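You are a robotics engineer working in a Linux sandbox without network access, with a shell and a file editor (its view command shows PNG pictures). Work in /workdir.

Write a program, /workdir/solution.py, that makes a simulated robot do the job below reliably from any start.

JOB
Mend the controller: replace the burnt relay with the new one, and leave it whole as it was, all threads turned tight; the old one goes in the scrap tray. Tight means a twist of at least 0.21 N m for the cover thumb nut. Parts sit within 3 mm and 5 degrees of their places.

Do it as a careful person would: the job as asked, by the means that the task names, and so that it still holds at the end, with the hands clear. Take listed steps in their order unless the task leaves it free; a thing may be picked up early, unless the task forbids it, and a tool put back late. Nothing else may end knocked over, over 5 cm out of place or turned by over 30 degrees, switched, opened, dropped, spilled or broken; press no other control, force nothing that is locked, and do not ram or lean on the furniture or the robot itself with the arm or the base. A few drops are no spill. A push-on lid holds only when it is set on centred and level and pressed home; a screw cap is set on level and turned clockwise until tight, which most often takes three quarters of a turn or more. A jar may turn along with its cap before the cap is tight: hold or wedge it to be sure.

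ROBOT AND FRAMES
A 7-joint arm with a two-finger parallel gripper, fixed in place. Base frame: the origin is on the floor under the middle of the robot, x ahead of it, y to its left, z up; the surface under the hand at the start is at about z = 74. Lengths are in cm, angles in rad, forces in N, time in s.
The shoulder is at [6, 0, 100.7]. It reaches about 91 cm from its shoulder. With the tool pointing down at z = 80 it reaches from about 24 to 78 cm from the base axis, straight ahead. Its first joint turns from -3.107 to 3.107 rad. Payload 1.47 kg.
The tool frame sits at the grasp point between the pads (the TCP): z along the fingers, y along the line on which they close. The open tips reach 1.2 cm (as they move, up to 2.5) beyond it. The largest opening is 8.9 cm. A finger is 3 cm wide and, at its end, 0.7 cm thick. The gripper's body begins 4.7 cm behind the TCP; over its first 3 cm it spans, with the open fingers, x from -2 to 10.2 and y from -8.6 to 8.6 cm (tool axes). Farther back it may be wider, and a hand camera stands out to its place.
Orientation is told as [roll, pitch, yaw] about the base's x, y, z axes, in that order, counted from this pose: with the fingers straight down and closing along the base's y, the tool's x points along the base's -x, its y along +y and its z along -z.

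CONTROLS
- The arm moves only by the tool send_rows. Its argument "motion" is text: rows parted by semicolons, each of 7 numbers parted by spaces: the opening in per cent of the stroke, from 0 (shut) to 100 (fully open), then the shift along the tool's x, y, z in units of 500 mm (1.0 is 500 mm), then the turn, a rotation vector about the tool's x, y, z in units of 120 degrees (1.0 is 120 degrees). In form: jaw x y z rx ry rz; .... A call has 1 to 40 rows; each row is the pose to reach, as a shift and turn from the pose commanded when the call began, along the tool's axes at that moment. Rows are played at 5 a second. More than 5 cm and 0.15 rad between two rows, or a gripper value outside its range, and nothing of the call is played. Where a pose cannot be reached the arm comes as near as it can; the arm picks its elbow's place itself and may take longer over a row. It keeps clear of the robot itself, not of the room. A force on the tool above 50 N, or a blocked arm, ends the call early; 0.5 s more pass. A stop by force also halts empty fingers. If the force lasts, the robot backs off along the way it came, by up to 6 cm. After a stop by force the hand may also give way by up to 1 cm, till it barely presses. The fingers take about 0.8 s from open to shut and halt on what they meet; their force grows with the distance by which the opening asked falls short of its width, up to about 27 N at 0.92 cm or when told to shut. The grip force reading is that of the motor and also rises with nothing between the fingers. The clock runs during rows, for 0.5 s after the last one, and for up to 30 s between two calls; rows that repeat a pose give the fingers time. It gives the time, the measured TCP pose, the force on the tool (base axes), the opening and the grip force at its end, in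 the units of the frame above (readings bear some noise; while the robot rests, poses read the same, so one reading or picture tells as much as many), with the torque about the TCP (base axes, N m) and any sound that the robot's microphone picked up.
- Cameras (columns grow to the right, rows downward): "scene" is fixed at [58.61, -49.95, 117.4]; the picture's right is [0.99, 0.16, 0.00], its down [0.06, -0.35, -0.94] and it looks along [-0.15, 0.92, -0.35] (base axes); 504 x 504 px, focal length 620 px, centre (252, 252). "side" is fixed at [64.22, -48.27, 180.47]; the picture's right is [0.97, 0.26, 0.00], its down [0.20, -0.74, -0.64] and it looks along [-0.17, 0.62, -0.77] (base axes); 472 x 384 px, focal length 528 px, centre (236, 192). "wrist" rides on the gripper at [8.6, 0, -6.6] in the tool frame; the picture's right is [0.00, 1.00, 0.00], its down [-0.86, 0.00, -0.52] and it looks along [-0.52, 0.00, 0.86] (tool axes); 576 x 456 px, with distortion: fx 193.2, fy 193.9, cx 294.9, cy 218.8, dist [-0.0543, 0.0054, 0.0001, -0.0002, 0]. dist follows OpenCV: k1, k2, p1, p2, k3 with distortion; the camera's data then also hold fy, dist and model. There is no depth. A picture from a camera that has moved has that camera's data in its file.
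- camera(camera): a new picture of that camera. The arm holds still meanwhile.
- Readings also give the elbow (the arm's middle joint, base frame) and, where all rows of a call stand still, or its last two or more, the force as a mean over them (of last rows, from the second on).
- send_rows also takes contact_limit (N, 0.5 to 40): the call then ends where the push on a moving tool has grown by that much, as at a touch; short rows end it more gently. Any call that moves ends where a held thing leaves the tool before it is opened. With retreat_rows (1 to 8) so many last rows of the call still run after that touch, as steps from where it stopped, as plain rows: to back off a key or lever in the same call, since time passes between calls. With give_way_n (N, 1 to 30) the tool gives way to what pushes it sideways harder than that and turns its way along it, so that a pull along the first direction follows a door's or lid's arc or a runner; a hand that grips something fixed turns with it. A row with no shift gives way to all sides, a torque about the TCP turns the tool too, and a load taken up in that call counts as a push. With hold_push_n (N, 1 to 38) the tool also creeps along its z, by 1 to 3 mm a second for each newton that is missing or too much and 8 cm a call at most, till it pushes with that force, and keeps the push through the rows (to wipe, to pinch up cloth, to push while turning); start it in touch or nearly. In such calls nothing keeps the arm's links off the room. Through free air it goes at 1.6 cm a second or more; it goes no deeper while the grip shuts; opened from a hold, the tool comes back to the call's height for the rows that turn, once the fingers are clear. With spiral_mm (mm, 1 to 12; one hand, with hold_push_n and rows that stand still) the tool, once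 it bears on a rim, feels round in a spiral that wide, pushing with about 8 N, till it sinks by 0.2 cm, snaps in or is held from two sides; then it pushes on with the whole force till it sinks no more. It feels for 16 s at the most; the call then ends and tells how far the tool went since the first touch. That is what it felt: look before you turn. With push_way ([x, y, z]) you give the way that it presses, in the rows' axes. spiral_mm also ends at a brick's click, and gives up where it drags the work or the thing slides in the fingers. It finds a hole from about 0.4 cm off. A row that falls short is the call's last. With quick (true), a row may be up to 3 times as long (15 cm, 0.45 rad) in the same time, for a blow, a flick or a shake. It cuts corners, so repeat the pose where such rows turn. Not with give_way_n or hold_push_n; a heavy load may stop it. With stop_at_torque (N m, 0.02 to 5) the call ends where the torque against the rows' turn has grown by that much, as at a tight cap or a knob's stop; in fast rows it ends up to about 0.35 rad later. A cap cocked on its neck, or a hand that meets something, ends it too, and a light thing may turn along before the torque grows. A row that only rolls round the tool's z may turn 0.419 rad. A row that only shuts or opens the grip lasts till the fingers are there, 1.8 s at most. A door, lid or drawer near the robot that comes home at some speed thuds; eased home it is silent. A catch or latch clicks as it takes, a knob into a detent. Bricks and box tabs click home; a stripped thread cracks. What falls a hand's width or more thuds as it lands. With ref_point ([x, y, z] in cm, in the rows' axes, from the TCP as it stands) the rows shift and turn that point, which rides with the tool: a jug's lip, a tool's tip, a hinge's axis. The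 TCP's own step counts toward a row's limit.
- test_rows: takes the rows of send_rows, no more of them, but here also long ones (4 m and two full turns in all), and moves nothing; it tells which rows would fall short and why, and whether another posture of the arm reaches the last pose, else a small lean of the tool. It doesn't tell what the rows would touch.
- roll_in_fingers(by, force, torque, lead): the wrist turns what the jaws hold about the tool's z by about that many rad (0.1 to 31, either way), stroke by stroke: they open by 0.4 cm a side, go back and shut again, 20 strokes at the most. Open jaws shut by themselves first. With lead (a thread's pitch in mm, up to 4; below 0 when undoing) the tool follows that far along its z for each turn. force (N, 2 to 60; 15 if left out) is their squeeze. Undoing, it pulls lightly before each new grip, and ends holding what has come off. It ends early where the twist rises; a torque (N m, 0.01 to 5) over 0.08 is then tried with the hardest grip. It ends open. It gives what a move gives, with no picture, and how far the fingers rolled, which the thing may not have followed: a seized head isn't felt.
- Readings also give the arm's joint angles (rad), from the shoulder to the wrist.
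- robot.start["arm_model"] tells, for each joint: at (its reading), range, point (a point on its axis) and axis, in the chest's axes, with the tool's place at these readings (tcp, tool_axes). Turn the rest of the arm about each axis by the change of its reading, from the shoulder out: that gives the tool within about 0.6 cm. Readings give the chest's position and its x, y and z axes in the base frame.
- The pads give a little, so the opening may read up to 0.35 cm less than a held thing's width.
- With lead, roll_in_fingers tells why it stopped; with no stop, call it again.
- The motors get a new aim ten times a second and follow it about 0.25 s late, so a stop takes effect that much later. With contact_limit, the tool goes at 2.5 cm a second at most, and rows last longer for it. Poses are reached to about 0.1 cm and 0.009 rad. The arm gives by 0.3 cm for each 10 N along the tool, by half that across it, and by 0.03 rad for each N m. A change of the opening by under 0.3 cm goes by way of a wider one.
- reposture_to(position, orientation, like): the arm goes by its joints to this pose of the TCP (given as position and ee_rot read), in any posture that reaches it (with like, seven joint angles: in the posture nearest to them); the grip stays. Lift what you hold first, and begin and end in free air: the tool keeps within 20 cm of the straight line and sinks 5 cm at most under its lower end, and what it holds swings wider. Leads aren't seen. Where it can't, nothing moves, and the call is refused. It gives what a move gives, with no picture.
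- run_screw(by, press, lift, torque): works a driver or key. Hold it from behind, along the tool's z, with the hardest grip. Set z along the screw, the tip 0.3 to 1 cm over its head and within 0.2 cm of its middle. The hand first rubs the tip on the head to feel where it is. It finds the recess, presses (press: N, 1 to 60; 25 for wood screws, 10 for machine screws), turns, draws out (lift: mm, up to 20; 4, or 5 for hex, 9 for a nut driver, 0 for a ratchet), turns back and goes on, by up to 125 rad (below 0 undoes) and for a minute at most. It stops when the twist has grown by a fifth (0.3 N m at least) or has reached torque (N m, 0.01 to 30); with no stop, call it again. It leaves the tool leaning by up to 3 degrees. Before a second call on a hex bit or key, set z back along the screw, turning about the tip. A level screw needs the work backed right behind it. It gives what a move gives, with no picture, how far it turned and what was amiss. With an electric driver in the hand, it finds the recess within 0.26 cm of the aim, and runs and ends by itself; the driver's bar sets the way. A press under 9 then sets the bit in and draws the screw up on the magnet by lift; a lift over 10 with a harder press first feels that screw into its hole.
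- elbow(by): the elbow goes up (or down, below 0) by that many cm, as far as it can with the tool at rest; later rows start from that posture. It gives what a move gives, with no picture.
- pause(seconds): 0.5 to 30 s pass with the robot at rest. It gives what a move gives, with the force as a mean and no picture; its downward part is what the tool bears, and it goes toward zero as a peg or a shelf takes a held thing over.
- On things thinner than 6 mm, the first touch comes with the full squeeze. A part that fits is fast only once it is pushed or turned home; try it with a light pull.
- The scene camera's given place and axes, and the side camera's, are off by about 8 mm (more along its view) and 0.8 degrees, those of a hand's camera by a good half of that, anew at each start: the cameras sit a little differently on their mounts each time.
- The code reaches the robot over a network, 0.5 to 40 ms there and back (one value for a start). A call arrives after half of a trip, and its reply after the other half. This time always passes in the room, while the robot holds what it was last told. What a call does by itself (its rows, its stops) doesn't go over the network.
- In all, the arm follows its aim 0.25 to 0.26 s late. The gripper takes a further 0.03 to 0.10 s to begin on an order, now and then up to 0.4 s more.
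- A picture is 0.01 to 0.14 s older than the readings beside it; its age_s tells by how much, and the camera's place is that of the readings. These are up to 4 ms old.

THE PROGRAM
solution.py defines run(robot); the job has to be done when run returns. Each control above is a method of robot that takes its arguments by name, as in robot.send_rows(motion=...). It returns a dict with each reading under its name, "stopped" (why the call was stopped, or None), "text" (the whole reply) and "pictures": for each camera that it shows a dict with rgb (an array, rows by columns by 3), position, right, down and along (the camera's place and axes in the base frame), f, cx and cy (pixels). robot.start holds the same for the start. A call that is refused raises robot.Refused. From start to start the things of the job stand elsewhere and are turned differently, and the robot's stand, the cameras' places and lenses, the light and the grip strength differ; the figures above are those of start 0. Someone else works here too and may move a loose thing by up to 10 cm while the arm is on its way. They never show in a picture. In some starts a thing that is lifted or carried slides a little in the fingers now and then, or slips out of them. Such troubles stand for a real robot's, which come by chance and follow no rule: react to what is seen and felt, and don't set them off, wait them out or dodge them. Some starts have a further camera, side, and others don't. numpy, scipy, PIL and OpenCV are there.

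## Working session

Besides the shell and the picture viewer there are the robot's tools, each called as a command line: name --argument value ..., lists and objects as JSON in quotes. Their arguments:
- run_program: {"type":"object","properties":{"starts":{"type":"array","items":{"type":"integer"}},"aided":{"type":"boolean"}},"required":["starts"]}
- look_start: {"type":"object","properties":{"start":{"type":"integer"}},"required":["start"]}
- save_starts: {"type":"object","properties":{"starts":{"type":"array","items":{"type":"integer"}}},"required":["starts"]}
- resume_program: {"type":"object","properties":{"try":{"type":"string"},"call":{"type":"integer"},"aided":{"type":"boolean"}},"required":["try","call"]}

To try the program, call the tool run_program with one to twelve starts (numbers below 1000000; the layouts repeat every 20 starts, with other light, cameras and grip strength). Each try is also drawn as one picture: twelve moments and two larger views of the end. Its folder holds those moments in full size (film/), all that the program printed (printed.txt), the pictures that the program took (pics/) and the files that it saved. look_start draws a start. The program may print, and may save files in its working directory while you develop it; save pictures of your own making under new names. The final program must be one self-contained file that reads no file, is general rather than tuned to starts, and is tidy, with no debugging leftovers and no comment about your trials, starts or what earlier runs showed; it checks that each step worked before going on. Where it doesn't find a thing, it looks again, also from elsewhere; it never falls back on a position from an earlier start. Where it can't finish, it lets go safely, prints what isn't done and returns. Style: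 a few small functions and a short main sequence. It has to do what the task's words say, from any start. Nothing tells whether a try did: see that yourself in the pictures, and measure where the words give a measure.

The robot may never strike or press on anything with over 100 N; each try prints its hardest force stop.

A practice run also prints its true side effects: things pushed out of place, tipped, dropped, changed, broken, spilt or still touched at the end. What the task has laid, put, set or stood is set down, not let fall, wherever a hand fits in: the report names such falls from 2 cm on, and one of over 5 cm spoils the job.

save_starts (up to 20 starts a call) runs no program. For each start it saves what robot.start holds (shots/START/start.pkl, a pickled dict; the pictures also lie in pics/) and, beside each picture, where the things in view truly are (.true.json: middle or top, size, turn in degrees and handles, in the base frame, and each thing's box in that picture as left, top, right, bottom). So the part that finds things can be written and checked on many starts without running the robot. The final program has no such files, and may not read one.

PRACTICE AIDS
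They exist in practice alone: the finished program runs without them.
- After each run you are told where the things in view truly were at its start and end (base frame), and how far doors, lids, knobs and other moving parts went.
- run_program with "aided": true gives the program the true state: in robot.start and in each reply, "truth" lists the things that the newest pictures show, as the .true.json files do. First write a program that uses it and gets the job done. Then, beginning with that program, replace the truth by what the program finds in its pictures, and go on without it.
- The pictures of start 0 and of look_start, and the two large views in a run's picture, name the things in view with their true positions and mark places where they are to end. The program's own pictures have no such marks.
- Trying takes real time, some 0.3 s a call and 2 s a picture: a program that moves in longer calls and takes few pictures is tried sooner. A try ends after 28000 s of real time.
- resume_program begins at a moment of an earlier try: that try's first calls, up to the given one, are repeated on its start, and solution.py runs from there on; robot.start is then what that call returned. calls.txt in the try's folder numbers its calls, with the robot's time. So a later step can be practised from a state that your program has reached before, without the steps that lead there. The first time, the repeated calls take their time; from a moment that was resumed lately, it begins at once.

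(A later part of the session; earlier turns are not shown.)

```bash
cd /workdir/dev; wc -l main.py; sed -n 1,420p main.py
```

```text
1164 main.py
"""Mends the kiln controller: opens it, swaps the burnt relay for the new one and closes it again.

Lengths are in cm and angles in rad; poses are 4 x 4 matrices. A part's own frame has its origin under
its middle, x along its long side and z up. Parts are found by fitting their outlines to pictures.
"""
import itertools
from dataclasses import dataclass, replace
from functools import cached_property

import cv2
import numpy as np
from numpy.linalg import inv, norm
from scipy.spatial.transform import Rotation


class Retry(Exception):
    """A step went wrong in a way that another attempt may put right."""


# ---------------------------------------------------------------- geometry

def pose(x=0., y=0., z=0., rx=0., ry=0., rz=0.):
    T = np.eye(4)
    T[:3, :3], T[:3, 3] = Rotation.from_rotvec([rx, ry, rz]).as_matrix(), [x, y, z]
    return T


def numbers(T):
    """The shift and the rotation vector of a pose."""
    return np.r_[T[:3, 3], Rotation.from_matrix(T[:3, :3]).as_rotvec()]


def moved(T, points):
    return np.asarray(points, float) @ T[:3, :3].T + T[:3, 3]


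def turned(T, by):
    """The pose turned on the spot; the turn is told in the base's axes."""
    return pose(*T[:3, 3]) @ by @ pose(*-T[:3, 3]) @ T


def heading(T):
    return np.arctan2(-T[0, 1], T[1, 1])


def azimuth(T):
    return np.arctan2(T[1, 3], T[0, 3])


def tilt(axis, onto):
    """The least turn that lays an axis along another, either way round, as a rotation vector."""
    return Rotation.align_vectors(onto, axis * np.copysign(1, axis @ onto))[0].as_rotvec()


def wrap(angle):
    return (angle + np.pi) % (2 * np.pi) - np.pi


def box(xs, ys, zs):
    return np.array(list(itertools.product(xs, ys, zs)), float)


def disc(radius, z):
    return np.array([[radius * np.cos(a), radius * np.sin(a), z] for a in np.arange(16) * np.pi / 8])


def walls(block, thickness=.4):
    """The four walls of an open box that is given by its corners and has its middle over the origin."""
    x, y, z = block.max(0)
    return ([box([-x, x], [side * y, side * (y - thickness)], [0, z]) for side in (1, -1)]
            + [box([side * x, side * (x - thickness)], [-y, y], [0, z]) for side in (1, -1)])


def behind(block, eye, points):
    """Which points a block, given by its corners, hides from the eye."""
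    t = (np.array([block.min(0) + .02, block.max(0) - .02])[:, None] - eye) / (points - eye + 1e-9)
    enter, leave = t.min(0).max(1), t.max(0).min(1)
    return (enter < leave) & (enter < 1) & (leave > 0)


def gaps(block, points):
    """How far points are from a block."""
    return norm(np.maximum(block.min(0) - points, points - block.max(0)).clip(0), axis=1)


# ---------------------------------------------------------------- the parts and the hand

@dataclass(eq=False)
class Part:
    name: str
    patches: list               # (corners, colour) of convex patches; the search starts from the first
    solid: np.ndarray           # the block that is gripped, and that hides what is behind it
    marks: callable = None      # gives the pixels of a view that look like the first patch
    rests: tuple = (np.eye(4),)  # the ways in which it can lie
    turns: int = 1              # how many headings to try; 0 for a round part
    lit: bool = False           # its upper face stands out as pale
    good: float = .6            # the score from which a fit is believed

    @cached_property
    def corners(self):
        return np.concatenate([self.solid] + [corners for corners, _ in self.patches])

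    @cached_property
    def span(self):
        return np.ptp(self.corners, axis=0).max()

    @cached_property
    def hold(self):
        """The middle and the size of what the fingers close on."""
        block = self.solid if self.span > 10 else self.corners
        return (block.min(0) + block.max(0)) / 2, np.ptp(block, axis=0)

    def look(self, T):
        """What the part looks like in this pose."""
        return self if self.turns or abs(T[2, 2]) > .7 else DIM_NUT

    def apart(self, A, B):
        """The farthest that a point of the part is from itself in the two poses."""
        points = self.corners if self.turns else self.solid * [0, 0, 1]
        return norm(moved(A, points) - moved(B, points), axis=1).max()


QUARTER = np.pi / 2
R, G, B, BROWN = np.eye(4)                      # a picture's channels; a colour is how they rise into a patch
RED, YELLOW, BLUE, ORANGE, PALE, DARK, SOOTY = R - G, G - B, B - R, .2 * R + 1.2 * (G - B), G, -G, -R
TABLE = 74.                                     # roughly; the survey measures it
TRAY_FLOOR, CASE_FLOOR, RIM, LID, STUD_TOP = .4, .7, 7.4, 7.7, 8.4      # heights over the table
STUD_X, SLOT_XS, RELAY_Z, BAR_Z = 10.8, (-6.2, 0, 6.2), 1.3, 6.3


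def hues(low, high):
    return lambda view: cv2.morphologyEx(np.uint8((view.hue > low) & (view.hue < high)), cv2.MORPH_OPEN, np.ones((2, 2)))


def dark_spots(pixels):
    def marks(view):
        around = cv2.morphologyEx(view.rgb.min(2), cv2.MORPH_CLOSE, np.ones((pixels, pixels)))
        return (view.rgb.max(2) < .6 * around) & (view.channels @ BROWN < 15)
    return marks


def blue_with_label(view):
    blue = cv2.morphologyEx(hues(200, 245)(view) & view.clear, cv2.MORPH_OPEN, np.ones((3, 3)))
    return cv2.morphologyEx(blue, cv2.MORPH_CLOSE, np.ones((41, 41)))


def cover_patches(bottom, top):
    slots = [(box([x - .2, x + .2], [3, 6.6], [top]), -RED) for x in np.arange(-5, 6) * 1.2]
    return [(box([-6, 6], [-6.5, -3.1], [top]), YELLOW), (box([-13, 13], [-8, 8], [bottom, top]), RED)] + slots


HANDLE, SHELL = box([-3.5, 3.5], [-.8, .8], [.3, 2.7]), box([-13, 13], [-8, 8], [0, RIM])
BODY, STRIP = box([-1.37, 1.37], [-1.67, 1.67], [.83, 4.97]), box([-11.9, 11.9], [-1.1, 1.1], [0, .8])
LABELS = [(box([-1.3, 1.3], [y], [2.7, 4.6]), PALE) for y in (-1.67, 1.67)]
PINS = [(box([x - .28, x + .28], [y], [0, .8]), YELLOW) for x in (-.7, .7) for y in (-.85, .85)]
HOLES = [(disc(.43, .8) + [x, 0, 0], .6 * B - R) for x in (-STUD_X, STUD_X)]
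LIES = (pose(), pose(rx=QUARTER), pose(ry=QUARTER), pose(rx=np.pi))
BLOCK = box([-3, 3], [-3, 3], [0, 2.2])
TUMBLES = Rotation.from_quat(np.random.default_rng(0).normal(size=(120, 4))).as_rotvec()
TUB = np.r_[box([-5.97, 5.97], [-4.5, 4.5], [0, 3]), box([-5.5, 5.5], [-4.97, 4.97], [0, 3])]
BORE, KNURL = (disc(.34, 1.4), DARK), (np.r_[disc(1.38, 0), disc(1.38, 1.4)], SOOTY)

CONTROLLER = Part('controller', cover_patches(0, LID), HANDLE + [0, 0, RIM], hues(45, 70), turns=2)
ROUGHLY = replace(CONTROLLER, good=.45)
CASE = Part('case', [(SHELL, RED)], SHELL * .01)
SHUT_CASE = Part('case', [(SHELL * [1, 1, LID / RIM], RED)], SHELL * .01)
COVER = Part('cover', cover_patches(0, .3), HANDLE, hues(45, 70), turns=2)
BAR = Part('keeper bar', [(STRIP, ORANGE)] + HOLES, STRIP, hues(12, 38), turns=2, good=.5)
RELAY = Part('new relay', [(BODY, BLUE)] + LABELS + PINS, BODY, blue_with_label, LIES, 8, lit=True, good=.5)
BURNT = Part('burnt relay', [(BODY, BROWN + .4 * R - .7 * G)] + PINS, BODY, lambda view: view.channels @ BROWN > 15, LIES[:3], 8, good=.42)
TRAY = Part('scrap tray', [(TUB, YELLOW)], TUB * .01, hues(41, 70), turns=8)
HOLDER = Part('wooden holder', [(BLOCK, R - B)], BLOCK, hues(20, 42), turns=1, good=.5)
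STUD = Part('stud', [(disc(.21, 0), B)], disc(.1, -1), turns=0)
NUT = Part('nut', [BORE, (disc(1.32, 1.4), PALE)], box([-1.4, 1.4], [-1.4, 1.4], [0, 1.4]), dark_spots(17), turns=0, good=.42)
DIM_NUT = Part('nut on its edge, or in the fingers', [KNURL], disc(.1, .7), dark_spots(41), LIES[1:2], 4, good=.5)
NUTS = {side: replace(NUT, name=f'{word} thumb nut') for side, word in ((1, 'right'), (-1, 'left'))}
LONG, RELAYS = (COVER, BAR), (RELAY, BURNT)

WALLS = walls(SHELL)
FIXTURES = [box([3, 8.7], [3.7, 7.2], [0, 4.8]), box([-8.6, 8.6], [-6.8, -4.9], [0, 2.7])]   # transformer, terminals
FIXTURES += [box([x - 1.9, x + 1.9], [-2.3, 2.3], [0, 3]) for x in SLOT_XS]
FIXTURES += [box([x - .4, x + .4], [-.4, .4], [0, STUD_TOP]) for x in (-STUD_X, STUD_X)]
BACKDROP = [box([-32, 32], [11.5 + .4 * z, 40], [0, z + 5]) for z in range(0, 25, 5)]  # kept free for the leaflet
PARKING = {NUTS[1]: (-3, -14), NUTS[-1]: (-11, -14), COVER: (-30, 0), BAR: (-32, -13.5), RELAY: (7, -15), BURNT: (7, -15)}
LOOKOUTS = [(-27, 3), (0, -8), (26, 3), (0, 3), (36, -8), (-36, -8), (16, -8), (-16, -8)]

DOWN = pose(ry=np.pi)           # the tool pointing down
TIP = 2.47                      # from the tool's origin to the fingertips
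LENS = pose(8.6, 0, -6.6, ry=-.543) @ pose(rz=QUARTER)
STROKE, PITCH = 2.5, .1         # how far the wrist turns each way on a nut, and the thread's pitch
LEAN = .96                      # of the hand that takes a lying relay to stand it up
FLAT, LOOSE = np.array([2, 2, 0, 0, 0, .5]), np.array([2, 2, 1, .1, .1, .5])


def upright(tool):
    return pose(*tool[:3, 3], rz=heading(tool)) @ DOWN


def hand_points(opening):
    """Points all over the hand, in the tool's frame."""
    half = opening / 2
    zs = np.linspace(-4.3 - .45 * half, TIP, 13)
    ys = np.interp(zs, [zs[0], -2.3, -1.4, 1.1, 1.3], half + np.array([5.3 - .15 * half, 1.9, 1.3, 1.3, .7]))
    fingers = [box(np.linspace(-1.5, 1.5, 6), [-y, y], [z]) for y, z in [(half, TIP), *zip(ys, zs)]]
    body, camera = box(np.linspace(-2.6, 2.6, 5), np.linspace(-5.2, 5.2, 9), [-4.4]), box([6.6, 8.5, 10.4], [-1.5, 0, 1.5], [-6.6, -10])
    return np.concatenate(fingers + [body, camera, box([-6, -3, 0, 4], [-5, -2.5, 0, 2.5, 5], [-8.5, -12, -16, -22])])


# ---------------------------------------------------------------- seeing

class View:
    """A picture with its camera. With an opening it is the hand's camera, and the hand is masked.

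    The mount corrects the camera's place; grey is the colour in which it shows the table.
    """

    def __init__(self, picture, opening=None, mount=np.eye(4), grey=np.full(3, 128.)):
        self.given = np.eye(4)
        self.given[:3] = np.transpose([picture[key] for key in ('right', 'down', 'along', 'position')])
        self.pose = self.given @ mount
        self.focal, self.centre = np.array([picture['f'], picture.get('fy', picture['f'])]), np.array([picture['cx'], picture['cy']])
        self.dist = np.array(picture.get('dist', np.zeros(5)), float)
        self.rgb = cv2.GaussianBlur(np.float32(picture['rgb'] * (grey.mean() / grey)), (0, 0), .6)
        hue, saturation, value = cv2.split(cv2.cvtColor(self.rgb, cv2.COLOR_RGB2HSV))
        self.hue = hue * (saturation > .3) * (saturation * value > 10)
        warm, dull = cv2.split(-np.diff(np.log(self.rgb + 3)))
        brown = (170 * dull - 25).clip(0, 50) * (warm > .45 * dull) * (warm < 2 * dull) * (warm + dull < 1.1)
        brown *= cv2.dilate(self.rgb[..., 0], np.ones((5, 5))) < 2.2 * grey.mean()      # bare wood is much paler than the table
        self.channels, self.masks = np.dstack([self.rgb, cv2.GaussianBlur(brown, (0, 0), 1)]), {}
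        self.clear = np.pad(np.ones(np.subtract(self.rgb.shape[:2], 6), np.uint8), 3)
        if opening is not None:
            self.mask_hand(opening / 2)

    def mask_hand(self, half):
        self.clear[int(self.centre[1] + .76 * self.focal[1]):] = 0
        tip = TIP + .15 - .06 * half ** 2
        finger = np.r_[box([-1.6, 1.6], [half + .25, half + 1], [tip]), box([-1.6, 1.6], [half + .25, half + 1.6], [tip - 4])]
        link = np.r_[box([-2, 2], [half + .6, half + 2.8], [tip - 4]), box([-2, 2], [2, half + 4.5], [-5])]
        for corners, side in itertools.product((finger, link), (1, -1)):
            self.hide(corners * [1, side, 1], self.given @ inv(LENS))

    def hull(self, corners, T):
        return cv2.convexHull(np.int32(self.pixels(corners, T).round().clip(-9999, 9999)))

    def hide(self, corners, T):
        """Leaves a known thing out of the search."""
        cv2.fillConvexPoly(self.clear, self.hull(corners, T), 0)
        self.masks = {}

    def rays(self, points, T):
        q = moved(inv(self.pose) @ T, points)
        return q[:, :2] / np.maximum(q[:, 2:], .05)

    def pixels(self, points, T):
        xy = self.rays(points, T)
        r = np.minimum((xy ** 2).sum(1, keepdims=True), 5)
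        k1, k2, p1, p2, k3 = self.dist
        bent = xy * (1 + k1 * r + k2 * r ** 2 + k3 * r ** 3 + 2 * xy @ [[p2], [p1]]) + r * [p2, p1]
        return bent * self.focal + self.centre

    def on_level(self, uv, z):
        """Where the rays through these pixels meet the height z."""
        xy = cv2.undistortPoints(((uv - self.centre) / self.focal)[:, None], np.eye(3), self.dist)[:, 0]
        rays = np.c_[xy, np.ones(len(xy))] @ self.pose[:3, :3].T
        return self.pose[:3, 3] + rays * (z - self.pose[2, 3]) / np.minimum(rays[:, 2:], -1e-3)

    def colours(self, points, T):
        """The colours at these points of the frame T, and which of the points are in sight."""
        uv = self.pixels(points, T)[None]
        return sample(self.rgb, uv)[0], sample(self.clear, uv)[0] > 0

    def mask(self, part):
        """The pixels that look like the part's first patch."""
        if part.marks not in self.masks:
            self.masks[part.marks] = np.uint8(part.marks(self)) & self.clear
        return self.masks[part.marks]

    def stands_out(self, part, T):
        """By how much more the part's first patch is marked than what lies around it; 0 if it is mostly hidden."""
        hull = self.hull(part.patches[0][0], T)
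        left, top = (hull.min((0, 1)) - 5).clip(0, np.subtract(self.clear.shape[::-1], 1))
        right, bottom = (hull.max((0, 1)) + 6).clip(1)
        clear, mask = self.clear[top:bottom, left:right], self.mask(part)[top:bottom, left:right]
        inside = cv2.fillConvexPoly(0 * clear, hull - np.int32([left, top]), 1) & clear
        around = cv2.dilate(inside, np.ones((11, 11))) & clear & ~inside
        return (inside.sum() > (.4 if part.span > 10 else .55) * cv2.contourArea(hull)) * (cv2.mean(mask, inside)[0] - cv2.mean(mask, around)[0])

    def outline(self, part, T):
        """The points of the patches' outlines that are in sight, their pixels, inward normals and colours."""
        top = part.solid[np.argsort(moved(T, part.solid)[:, 2])[4:]]
        points, sides, inks = [], [], []
        for corners, ink in part.patches + [(top, PALE)] * (part.lit and bool(abs(T[2, :3]).max() > .94)):
            flat = np.float32(self.rays(corners, T) * self.focal)
            ring = cv2.convexHull(flat, returnPoints=False)[:, 0]
            if points and cv2.contourArea(flat[ring]) < .7 * cv2.arcLength(flat[ring], True):
                continue
            side = corners[np.roll(ring, -1)] - corners[ring]
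            count = np.ceil(12 * norm(side, axis=1) / (norm(side, axis=1).sum() + .01) ** .5 + 1e-6).astype(int)
            which = np.repeat(np.arange(len(ring)), count)
            share = (np.arange(len(which)) - (count.cumsum() - count)[which] + .5) / count[which]
            points.append(corners[ring][which] + share[:, None] * side[which])
            sides.append(side[which])
            inks += [ink] * len(which)
        points = np.concatenate(points)
        uv = self.pixels(points, T)
        along = self.pixels(points + 1e-3 * np.concatenate(sides), T) - uv
        normals = along[:, ::-1] * [-1, 1] / (norm(along, axis=1, keepdims=True) + 1e-12)
        seen = (sample(self.clear, uv[None])[0] > 0) & ~behind(part.solid, moved(inv(T), self.pose[:3, 3]), points)
        return points[seen], uv[seen], normals[seen], np.float32(inks)[seen]

    def edges(self, uv, normals, inks, reach):
        """How many pixels along each normal the colour sets in, and how clearly, from 0 to 1."""
        steps = np.arange(-reach - 2, reach + 2.1, .5)
        line = sample(self.channels, uv[:, None] + steps[:, None] * normals[:, None])
        rise, toned = (((v[:, 4:] - v[:, :-4]) * inks[:, None]).sum(2).clip(0) for v in (line, 16 * np.sqrt(line + 4)))
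        steps, inner = steps[2:-2], toned[:, 1:-1]
        peaks = inner * (inner >= toned[:, :-2]) * (inner > toned[:, 2:])
        best = (np.sqrt(peaks) * np.exp(-(steps[1:-1] / reach) ** 2)).argmax(1)
        near = rise ** 3 * (abs(steps - steps[best + 1, None]) < 1.6) + 1e-9
        return near @ steps / near.sum(1), (peaks[np.arange(len(uv)), best] / 15).clip(0, 1)


def sample(image, uv):
    return cv2.remap(image, np.float32(uv.clip(-9, 9999)), None, cv2.INTER_LINEAR)


def fit(part, guess, views, slack, reach, rounds=6, axes=np.eye(4), lens_slack=np.zeros(6)):
    """Draws the part's outline onto the edges in the views; gives its pose, a score and a correction of the lens.

    The slack tells how far the pose may be off along and about the axes; the reach, how far off edges are sought.
    """
    frame = pose(*guess[:3, 3] - axes[:3, 3]) @ axes
    sigma, p = np.r_[slack, lens_slack], np.zeros(12)
    free = np.flatnonzero(sigma)
    nudges, prior = 1e-4 * np.eye(12)[free], sigma[free] ** -2.

    def placed(p, view=None):
        T = frame @ pose(*p[:6]) @ inv(frame) @ guess
        return view.pose @ inv(view.pose @ pose(*p[6:])) @ T if view and lens_slack.any() else T

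    for k in range(rounds):
        rows = []
        for view in views:
            points, uv, normals, inks = view.outline(part, placed(p, view))
            if len(points) < 8:
                return guess, 0., np.eye(4)
            pixels = max(2, round(reach * .6 ** k * view.focal[0] / norm(guess[:3, 3] - view.pose[:3, 3])))
            slopes = [((view.pixels(points, placed(p + nudge, view)) - uv) * normals).sum(1) / 1e-4 for nudge in nudges]
            rows.append([*view.edges(uv, normals, inks, pixels), *slopes])
        gap, weight, *slopes = np.hstack(rows)
        J, step = np.transpose(slopes), np.zeros(len(free))
        for width in (pixels, pixels / 2, pixels / 4):
            w = weight / (1 + ((gap - J @ step) / width) ** 2) ** 2
            step = np.linalg.solve(J.T * w @ J + np.diag(prior), J.T * w @ gap - prior * p[free])
        p[free] += step
    return placed(p), np.mean(weight * np.exp(-(gap - J @ step) ** 2 / 2)), pose(*p[6:])


def refine(part, guess, views, slack=LOOSE, reach=.8, axes=np.eye(4)):
    """Fits the large patches first and then all; gives the pose and its score."""
    large = replace(part, patches=part.patches[:2]) if len(part.patches) > 9 else part
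    T = fit(large, guess, views, slack, reach, axes=axes)[0]
    return fit(part, T, views, slack, .2, 2, axes)[:2]


def guesses(part, view, levels):
    """Poses in which the part, resting at one of these heights, would account for a blob of its marks."""
    mark = part.patches[0][0]
    size, borders = np.ptp(mark, axis=0).max(), cv2.findContours(view.mask(part), cv2.RETR_LIST, cv2.CHAIN_APPROX_NONE)[0]
    for level, rest in itertools.product(levels, part.rests):
        rest = pose(z=level - moved(rest, part.corners)[:, 2].min()) @ rest
        middle = moved(rest, mark.mean(0))
        for blob in (border[:, 0] for border in borders if len(border) > min(24, 5 * size)):
            (x, y), sides, angle = cv2.minAreaRect(np.float32(view.on_level(blob, middle[2])[:, :2]))
            for turn in np.linspace(0, 360, max(1, part.turns), endpoint=False) if .4 < max(sides) / size < 1.9 else ():
                yield pose(x, y, rz=np.radians(angle + 90 * (sides[1] > sides[0]) + turn)) @ pose(*-middle[:2]) @ rest


def detect(part, views, levels, allowed, slack, known=()):
    """The part's best pose in these views, or None, and by how much its score is better than need be."""
    def marked(T):
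        return np.mean([view.stands_out(part, T) for view in views])

    def best(fits, count):
        return sorted(fits, key=lambda found: found[1] + .5 * marked(found[0]))[-count:]

    reach = min(2, .3 * part.span)
    starts = best(((T, 0) for T in guesses(part, views[-1], levels) if allowed(T)), 32)
    rough = best((fit(part, T, views, slack, reach, 4)[:2] for T, _ in starts), 6)
    fits = (refine(part, T, views, slack, reach) for T in [T for T, _ in rough] + list(known))
    found = best(((T, score - part.good) for T, score in fits if score > part.good and marked(T) > .3 and allowed(T)), 1)
    return found[0] if found else (None, -1)


def resting(part, T, place):
    """The part set down on this place in several headings, and tilted a little from T to bring a face down."""
    axis, most = (abs(T[2, :3]).argmax(), .35) if part.rests[1:] else (2, .7)   # a flat part on its edge has to topple
    turn = tilt(T[:3, axis], [0, 0, 1])
    T = pose(0, 0, 0, *turn * most / max(most, norm(turn))) @ T
    T = pose(*-moved(T, part.solid.mean(0))[:2], -moved(T, part.corners)[:, 2].min()) @ T
    return [place @ pose(rz=k * QUARTER / 2 - heading(T)) @ T for k in range(0, 8, {COVER: 8, BAR: 4}.get(part, 1))]


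# ---------------------------------------------------------------- moving

class Arm:
    def __init__(self, robot):
        self.robot, self.holding = robot, 0     # the width of what is held
        self.twist = 0.                         # the wrist's angle when the hand stands upright and faces outwards
        self.note(robot.start)
        self.opening = self.width

    def note(self, reply):
        self.tool = pose(*reply['position'], *Rotation.from_euler('xyz', reply['ee_rot']).as_rotvec()) @ DOWN
        self.width, self.joints, self.text = reply['gripper_width'], reply['joint angles'], reply['text']
        self.wrist = self.joints[6]
        if self.tool[2, 2] < -.95:
            self.twist = self.wrist - azimuth(self.tool) + heading(self.tool)
        if self.holding and (self.width < self.holding - .45 or 'left the tool' in self.text):
            self.holding = 0
```

```bash
cd /workdir/dev; sed -n 420,800p main.py
```

```text
            self.holding = 0
            raise Retry('it slipped out of the fingers')
        return reply['stopped']

    def twisted(self):
        return abs(self.joints[2]) + abs(self.joints[4]) > 1.2

    def motion(self, rows):
        """The text for rows of six numbers, each relative to the pose at which they begin."""
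        scale = np.repeat([50, np.radians(120)], 3)
        return '; '.join(' '.join(f'{x:.6f}' for x in [min(100, self.opening / .089), *row / scale]) for row in np.array(rows))

    def play(self, rows, **guard):
        """Plays rows; tells whether the guard ended them."""
        stopped = self.note(self.robot.send_rows(motion=self.motion(rows), **guard))
        if stopped and not guard:
            raise Retry(stopped)
        return bool(stopped)

    def fingers(self, opening):
        self.opening, self.holding = opening, 0
        self.play(np.zeros((2, 6)))

    def turn_to(self, target):
        """The turn about the vertical that keeps the wrist off its stops, and the upright wrist's angle after it."""
        now, wrist = (wrap(self.twist + azimuth(T) - heading(T)) for T in (self.tool, target))
        return wrap(azimuth(target) - azimuth(self.tool)) + now - wrist, wrist

    def path(self, target, step, angle=.14):
        """Poses from here to the target. A leaning hand stands upright while it makes a wide turn."""
        turn = self.turn_to(target)[0]
        stops = [np.r_[T[:3, 3], heading(self.tool) + by, numbers(inv(upright(T)) @ T)[3:]] for T, by in ((self.tool, 0), (target, turn))]
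        if abs(turn) > .3:
            stops[1:1] = [stop * [1, 1, 1, 1, 0, 0, 0] for stop in stops if norm(stop[4:]) > .2]
        legs = [np.linspace(a, b, int(max(norm((b - a)[:3]) / step, norm((b - a)[3:], 1) / angle)) + 2)[1:] for a, b in zip(stops, stops[1:])]
        return [pose(*p[:3], rz=p[3]) @ DOWN @ pose(0, 0, 0, *p[4:]) for p in np.concatenate([stops[:1]] + legs)]

    def move(self, target, step=3., **guard):
        """Goes straight towards the target and comes to rest; tells whether the guard ended the move."""
        path = self.path(target, step)
        for k in range(0, len(path) - 1, 20):
            rows = [numbers(inv(path[k]) @ T) for T in path[k + 1:k + 21]]
            stopped = self.play(rows + rows[-1:] * 2 * (k + 21 >= len(path)), **guard)
            if stopped or 'out of reach' in self.text:
                break
        return stopped

    def rise(self, by, step=3., **guard):
        return self.move(pose(z=by) @ self.tool, step, **guard)

    def reaches(self, target):
        rows = [numbers(inv(self.tool) @ T) for T in self.path(target, 30, 1)[1:]]
        for before, row in zip(rows, rows[1:]):
            if before[3:] @ row[3:] < -2:       # the turn has passed half a circle
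                row[3:] *= 1 - 2 * np.pi / norm(row[3:])
        return abs(self.turn_to(target)[1]) < 3.05 and 'every row is in reach' in self.robot.test_rows(motion=self.motion(rows))['text']

    def settle(self, target, lever=0.):
        """Creeps onto the target till a point that far from the tool is well within a millimetre."""
        for _ in range(6):
            error = numbers(inv(self.tool) @ target)
            if norm(error[:3]) > 2 or norm(error[3:]) > .1:
                raise Retry('the hand does not get there')
            if norm(error[:2]) + lever * abs(error[5]) < .06 + .002 * lever and norm(error[3:5]) < .012:
                return
            self.play([.7 * error] * 3)

    def roll(self, wrist, pitch=0., rate=.41, **guard):
        """Turns the wrist to this angle, clockwise from above as it grows, following a thread of this pitch."""
        angles = np.linspace(0, wrist - self.wrist, int(abs(wrist - self.wrist) / rate) + 2)[1:]
        return self.play([[0, 0, pitch * a / (2 * np.pi), 0, 0, a] for a in angles], **guard)

    def regrip(self, wrist):
        """Lets go of a nut on its thread, turns the hand to this angle and grips again."""
        self.fingers(3.7)
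        self.roll(wrist)
        self.fingers(0)

    def tighten(self):
        """Turns a nut tight; tells whether it bore the twist. Less is asked of fingers that slide on it."""
        for torque in (.3, .25):
            self.note(self.robot.roll_in_fingers(by=6, lead=10 * PITCH, torque=torque))
            if 'twist' in self.text:
                return True
        return False

    def comes_off(self):
        """Pulls lightly at what is in the fingers; if it holds, the hand goes back."""
        height = self.tool[2, 3]
        if self.rise(.8, .2, contact_limit=4):
            self.rise(height - self.tool[2, 3])
            return False
        return True


# ---------------------------------------------------------------- the bench: where things are, and handling them

class Bench:
    def __init__(self, robot):
        self.robot, self.arm = robot, Arm(robot)
        self.calibration = ()                       # of the hand's camera: its mount and the table's grey
        self.case = pose(rz=azimuth(self.arm.tool)) @ pose(50, 0, TABLE, rz=-QUARTER)   # a guess, till it is found
        self.slot = None                            # the burnt relay's x in the case
        self.where, self.fitted = {}, set()         # the parts' poses, and the parts that are in their seats
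        self.clutter = None                         # the points of the table that are not bare
        self.part, self.held = None, None           # the part that was taken, and its pose in the tool's frame
        self.failed, self.misses = [], 0            # the grips that came to nothing, and how many did in a row

    def at(self, *place, **turn):
        """A pose told in the frame of the controller's case."""
        return self.case @ pose(*place, **turn)

    def middle(self, part, T):
        """The place of a part's middle in the case's frame."""
        return moved(inv(self.case) @ T, part.solid.mean(0))

    def floor(self, part, T):
        """The height of the floor under a part in this pose: that of the case, the tray or the table."""
        def within(block, frame):
            return gaps(block, [moved(inv(frame) @ T, part.solid.mean(0))])[0] < .01
        if within(SHELL, self.case):
            return CASE_FLOOR
        return TRAY_FLOOR * (part is not TRAY and TRAY in self.where and within(TUB * [.9, .9, 1.5], self.where[TRAY]))

    def others(self, part):
        """The poses and the blocks of all other known things."""
        return [(T, block) for other, T in self.where.items() if other is not part
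                for block in (walls(TUB) if other is TRAY else [other.corners])]

    def neighbours(self):
        """The blocks of the relays that stay in the case."""
        return [BODY * [1.1, 1.1, 1] + [x, 0, RELAY_Z + .1] for x in SLOT_XS if x != self.slot]

    def picture(self):
        return self.robot.camera(camera='wrist')['pictures']['wrist']

    def look(self, place=None):
        """A view of the hand's camera: from here, or from as near to this pose of the tool as is well in reach."""
        if place is not None:
            if self.arm.twisted() and not self.arm.holding:
                self.unwind()
            self.travel(pose(*place[:2, 3] * min(0, 71 / norm(place[:2, 3]) - 1)) @ place)
        return View(self.picture(), self.arm.width, *self.calibration)

    def look_from(self, x, y, z=21, facing=-QUARTER):
        """A picture with the camera over this place of the case's frame and the tool at this height."""
        return self.look(self.at(x, y, z, rz=facing) @ DOWN @ pose(-LENS[0, 3]))

    def travel(self, target):
        """Up, across, and down as far towards the target as is clear of the things on the table."""
        arm, points, part = self.arm, hand_points(self.arm.width), self.arm.holding and self.part
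        if part:
            points = np.r_[points, moved(self.held, part.corners)]
        swept = np.concatenate([moved(inv(self.case) @ pose(z=self.case[2, 3] - T[2, 3]) @ T, points) for T in arm.path(target, 2)])
        safe = 1.5 + 2 * min(1, norm((target - arm.tool)[:2, 3]) / 10) - swept[:, 2].min()
        for T, block in self.others(part) + [(self.case, SHELL * [1, 1, STUD_TOP / RIM])]:
            block = moved(inv(self.case) @ T, block)
            over = gaps(block[:, :2], swept[:, :2]) < (3 if part else 99)    # a held part is kept low where it can be
            safe = max(safe, block[:, 2].max() - swept[over, 2].min(initial=99))
        safe += self.case[2, 3] + (2.4 if part and part is not BAR else 1.2)
        if arm.tool[2, 3] < safe - .4:
            arm.rise(safe - arm.tool[2, 3], 2)
        arm.move(pose(z=max(0, safe - target[2, 3])) @ target, 2.5 if arm.holding else 4)

    def unwind(self):
        """Brings the elbow up, and the arm back to its plain posture if it has twisted itself."""
        self.arm.note(self.robot.elbow(by=20))
        if self.arm.twisted():
            self.arm.rise(self.case[2, 3] + 33 - self.arm.tool[2, 3])
            x, y, z = self.at(0, -10, 33)[:3, 3]
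            like = [np.arctan2(y, x), 0, 0, 2, 0, 2, 0]
            self.arm.note(self.robot.reposture_to(position=[x, y, z], orientation=[0, 0, wrap(like[0] + np.pi)], like=like))

    def crowding(self, points, part):
        """How much these points would crowd the things around the part."""
        local = moved(inv(self.case), points)
        room = [gaps(block, local).min() for block in WALLS + FIXTURES + self.neighbours() + BACKDROP]
        room = np.array(room + [gaps(block, moved(inv(T), points)).min() for T, block in self.others(part) + self.failed])
        return sum(.5 * (1.5 - room).clip(0) ** 2 + 8 * (1 - room / .35).clip(0))

    def cramped(self, tool, width, part):
        """How cramped the hand is in this pose, with its fingers round the part; a wall in its sight line counts too."""
        eye, tip = moved(inv(self.case) @ tool, [LENS[:3, 3], [0, 0, TIP]])
        return self.crowding(moved(tool, hand_points(width + 1.6)), part) + any(behind(wall, eye, tip[None])[0] for wall in WALLS)

    def choose(self, options, part, needed=True):
        """Of options (tool pose, width, cost), the one that leaves the hand the most room; in reach, if that is needed."""
        def cost(option):
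            tool, width, extra = option[:3]
            turn, wrist = np.abs(self.arm.turn_to(tool))
            outwards = tool[:2, 2] @ tool[:2, 3] / norm(tool[:2, 3])        # the wrist leans best to the side
            return self.cramped(tool, width, part) + extra + 2 * abs(outwards - .15) + .03 * (turn + wrist) + max(0, wrist - 2.6)
        options = sorted(options, key=cost)
        for option in options:
            if self.arm.reaches(option[0]):
                return option
        if needed or not options:
            raise Retry(f'the {part.name} is out of reach')
        return options[0]

    def grips(self, part, T, lean=0.):
        """The options for taking a part that lies at T; a leaning hand leans towards the part's top end."""
        middle, size = part.hold

        def grip(y, z, along=0., aside=0., depth=2.4):
            axes = np.transpose([np.cross(y, z), y, z])
            half = abs(z @ T[:3, :3]) @ size / 2
            placed = pose(*moved(T, middle), *Rotation.from_matrix(axes).as_rotvec())
            return placed @ pose(along + 1.5 * (part is BAR), aside, min(depth - min(half, 2.5), half - .17) - TIP)

        if not part.turns:
            for angle, along in itertools.product(np.arange(36) * np.pi / 18, (0, .9)):
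                yield grip(self.at(rz=angle)[:3, 1], DOWN[:3, 2], along), size[0] + 1.2 * (abs(T[2, 2]) < .7), along
            return
        alongs = size.max() * np.array([0, .17, -.17, .33, -.33])
        shifts = box([0], [0], [2.4]) if part in self.fitted else box(alongs, (0, .45, -.45), (2.4, 1.3))
        across = [T[:3, 1]] if part in LONG else [*T[:3, :3].T] + [*self.case[:3, :2].T] * (not lean)   # or along a wall
        for y, sign in itertools.product(across, (1, -1)):
            y, shares = sign * y, abs(y @ T[:3, :3])
            z = -T[:3, 2] * np.sign(T[2, 2]) if part is COVER else y * y[2] - [0, 0, 1]
            if part is BAR:                     # too narrow for its roll to be seen
                z = T[:3, 0] * T[2, 0] - [0, 0, 1]
                y = sign * np.cross(T[:3, 0], z) / norm(z)
            if abs(y[2]) > .72:
                continue
            tool = grip(y, z / norm(z))
            if lean and shares[2] < .5 and tool[:3, 0] @ T[:3, 2] < .5:
                yield pose(z=self.case[2, 3] + 3 - tool[2, 3]) @ tool @ pose(-2.2, ry=lean), shares @ size, 0
            oddness = .4 * (shares[1] < .7) + 2 * abs(y[2]) + (1 + 5 * (shares.sum() - 1)) * (shares.sum() > 1.001)
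            for shift in () if lean else shifts:
                yield grip(y, z / norm(z), *shift), shares @ size, oddness + 1.2 * sum(shift != shifts[0]) + 3 * abs(shift[0]) / size.max()

    def plausible(self, part, T, view, flat):
        """Whether the part could be there and in sight, and not be mistaken for another thing."""
        x, y, z = middle = self.middle(part, T)
        over_case = gaps(SHELL[:, :2], middle[None, :2])[0] < (12 if part in LONG else .5)
        on_table = abs(x) < (44 if part in LONG else 49) and -22 < y < (20 if part is TRAY or abs(x) > 32 else 11.5)
        if not (on_table and norm(T[:2, 3]) < 80 and -1 < z < (12 if over_case else 4.5)):
            return False
        if part in LONG:
            return part is COVER or T[:3, 0] @ self.case[:3, 0] > -.05     # the bar's ends look alike
        gap = moved(inv(self.case) @ T, part.corners)[:, 2].min() - self.floor(part, T)
        if part.turns and (abs(gap) > .1 if flat else gap < -.4):
            return False
        rivals = {HOLDER} if part is BURNT else set() if part.turns else {*PARKING, HOLDER} - {part}
        if any(gaps(other.solid, [moved(inv(S) @ self.case, middle)])[0] < 1 for other, S in self.where.items() if other in rivals):
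            return False
        if not over_case:
            return not behind(SHELL, moved(inv(self.case), view.pose[:3, 3]), middle[None])[0]
        if not part.turns:
            return z > RIM
        return self.slot is not None and all(norm([x - slot, y]) > 2.5 for slot in SLOT_XS if slot != self.slot)

    def spot(self, part, views, known=()):
        """The part's pose in these views, or None. It is taken to lie flat unless it clearly does not."""
        def search(look, heights, slack, known):
            levels = self.case[2, 3] + np.array(heights)
            return detect(look, views, levels, lambda T: self.plausible(part, T, views[-1], look is part), slack, known)

        for view, block in itertools.product(views, self.neighbours() if part in RELAYS else ()):
            view.hide(block, self.case)
        floors = [0, TRAY_FLOOR, CASE_FLOOR] if part in RELAYS else [0] if part.turns else [0, LID]
        flat, margin = search(part, floors, FLAT, [T for T in known if abs(T[2, :3]).max() > .9999])
        if margin > .1 and not self.floor(part, flat):
            return flat
        if part.turns:
            rests = [pose(0, 0, 0, *turn * (1 if part.rests[1:] else .17)) for turn in TUMBLES]
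            askew, better = search(replace(part, rests=rests, turns=min(part.turns, 2)), np.arange(0, 8, 1.5), LOOSE, known)
        else:
            askew, better = search(DIM_NUT, [0, LID], FLAT, []) if flat is None else (None, -1)
        return askew if better > margin + .1 else flat

    def inspect(self, part, T):
        """Two pictures of the part from close by: from its side and over its grip, or from within the case's walls."""
        if self.floor(part, T) == CASE_FLOOR:
            x, y, _ = self.middle(part, T)
            self.arm.opening = 5
            return [self.look_from(max(x - 4, -12) - 6 * (part in LONG), .6 * y, 13, 0), self.look_from(.9 * x, min(y + 5, 7), 13)]
        grip, width, _ = self.choose(self.grips(part, T), part, needed=False)
        hover = pose(z=6) @ upright(grip)
        aside = max((hover @ pose(-5, y) for y in (7, -7)), key=lambda S: norm((S - self.at(y=20))[:2, 3]))
        self.arm.opening = max(width + 1.6, 5)
        return [self.look(aside), self.look(hover)]

    def measure_case(self):
        """Measures the case's pose anew; the parts that are fitted go with it."""
        shape, before = SHUT_CASE if COVER in self.fitted else CASE, self.case
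        views = [self.look_from(-6, 0, 17, 0), self.look_from(0, 3, 17)]
        for spread in ([0], [-8, -4, 0, 4, 8]):
            fits = [refine(shape, self.at(*shift), views, FLAT, 2.5) for shift in box(spread, spread, [0])]
            case, score = max(fits, key=lambda found: found[1])
            if score > shape.good:
                self.case = case
                self.where.update({part: case @ inv(before) @ self.where[part] for part in self.fitted})
                return views
        raise Retry('the case is not to be seen')

    def find(self, part):
        """Looks for the part where it was last, then from all over the bench, and measures it from close by."""
        if part in self.fitted:
            self.measure_case()
            return self.where[part]
        last = self.where.get(part)
        near = moved(inv(self.case), last[:3, 3])[:2] if last is not None else (26, 3)
        lookouts = sorted(LOOKOUTS, key=lambda place: norm(np.subtract(place, near)))
        known = [last] * (last is not None)
        sightings = (self.spot(part, [self.look_from(x, y, 21, facing)], known) for facing in (-QUARTER, 0) for x, y in lookouts)
        for T in itertools.chain(known, sightings):
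            for _ in range(3):
                if T is None:
                    break
                self.where[part] = T
                seen = self.spot(part, self.inspect(part, T), [T])
                if seen is not None and norm((seen - T)[:2, 3]) < 3:
                    self.where[part] = seen
                    return seen
                T = self.spot(part, [self.look()]) if seen is None else seen
        raise Retry(f'the {part.name} is not to be seen')

    def grasp(self, part, lean=0.):
        """Finds the part, puts the open fingers round it and shuts them."""
        if self.misses > 3 and part not in self.fitted:
            self.drag(part)
        arm, T = self.arm, self.find(part)
        grip, width, _ = self.choose(self.grips(part, T, lean), part)
        arm.opening = width + 1.6
        self.failed.append((grip, box([-1, 1], [-arm.opening / 2, arm.opening / 2], [1, 3])))
        self.misses += 1
        self.travel(grip)
        arm.settle(pose(z=arm.tool[2, 3] - grip[2, 3]) @ grip)
        if arm.move(grip, .6, contact_limit=4):
            depth = TIP - moved(inv(grip) @ T, part.solid)[:, 2].min()
            if arm.tool[2, 3] + .15 - grip[2, 3] > .55 * depth:
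                raise Retry(f'something is in the way of the {part.name}')
            grip = pose(z=arm.tool[2, 3] + .15 - grip[2, 3]) @ grip
            arm.rise(.15)
        arm.settle(grip, 10 * (part in LONG))
        if self.misses == 1 and part not in self.fitted and not self.floor(part, T):
            seen, score = refine(part.look(T), T, [self.look()], FLAT * [1, 1, 0, 0, 0, .02], .4)
            if score < .6 * part.good or part.apart(seen, T) > .5:
                self.failed = []
                raise Retry(f'the {part.name} has moved')
        arm.fingers(0)
        snug = part.hold[1][abs(grip[:3, 1] @ T[:3, :3]).argmax()]
        least, most = (snug, snug) if T[2, 2] > .98 else (np.ptp(part.solid, axis=0).min(), width + 1)
        if not least - .35 < arm.width < most + .35:
            raise Retry(f'the fingers missed the {part.name}')
        self.failed, self.misses, held = [], 0, inv(arm.tool) @ T
        x, y, z = moved(held, part.hold[0])
        square = tilt(held[:3, abs(held[1, :3]).argmax()], [0, 1, 0]) * bool(part.turns)   # as the fingers have turned it
        self.held = pose(x, 0, z, *square) @ pose(-x, -y, -z) @ held
        if part.look(T) is DIM_NUT:
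            self.held = pose(x, 0, z) @ LIES[1 if arm.width < 2 else 2] @ pose(z=-.7)

    def drag(self, part):
        """Presses on a part that the fingers get no hold of, and drags it to where they have more room."""
        arm, T, options = self.arm, self.find(part), []
        self.misses, points = 0, moved(T, box(*np.linspace(part.solid.min(0), part.solid.max(0), 5).T))
        top = pose(*points[points[:, 2] > points[:, 2].max() - .8].mean(0) + [0, 0, TIP], rz=heading(self.case))
        for angle in np.arange(8) * QUARTER / 2:
            way = self.at(rz=angle)[:3, 0]
            cost = min(self.cramped(tool, width, part) + extra for tool, width, extra in self.grips(part, pose(*2.5 * way) @ T))
            cost += self.crowding(points + way, part) + self.crowding(points + 2.5 * way, part)
            options += [(top @ pose(rz=k * QUARTER) @ DOWN, -1.6, cost, way) for k in range(4)]
        tool, _, _, way = self.choose(options, part)
        arm.fingers(0)
        self.travel(tool)
        if arm.move(pose(z=-1.5) @ tool, .6, contact_limit=3):
            arm.play(np.outer(np.linspace(0, 2.5, 11), [*way @ arm.tool[:3, :3], 0, 0, 0]), hold_push_n=4, give_way_n=5)
        self.let_go()

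    def lift(self, part):
        """Lifts the part that is in the fingers off its place."""
        self.arm.holding, self.part = self.arm.width, part
        self.fitted.discard(part)
        if self.arm.rise(2.5, .5, contact_limit=30):
            self.arm.fingers(self.arm.width + 1.6)
            raise Retry(f'the {part.name} is caught')

    def take(self, part, lean=0.):
        self.grasp(part, lean)
```

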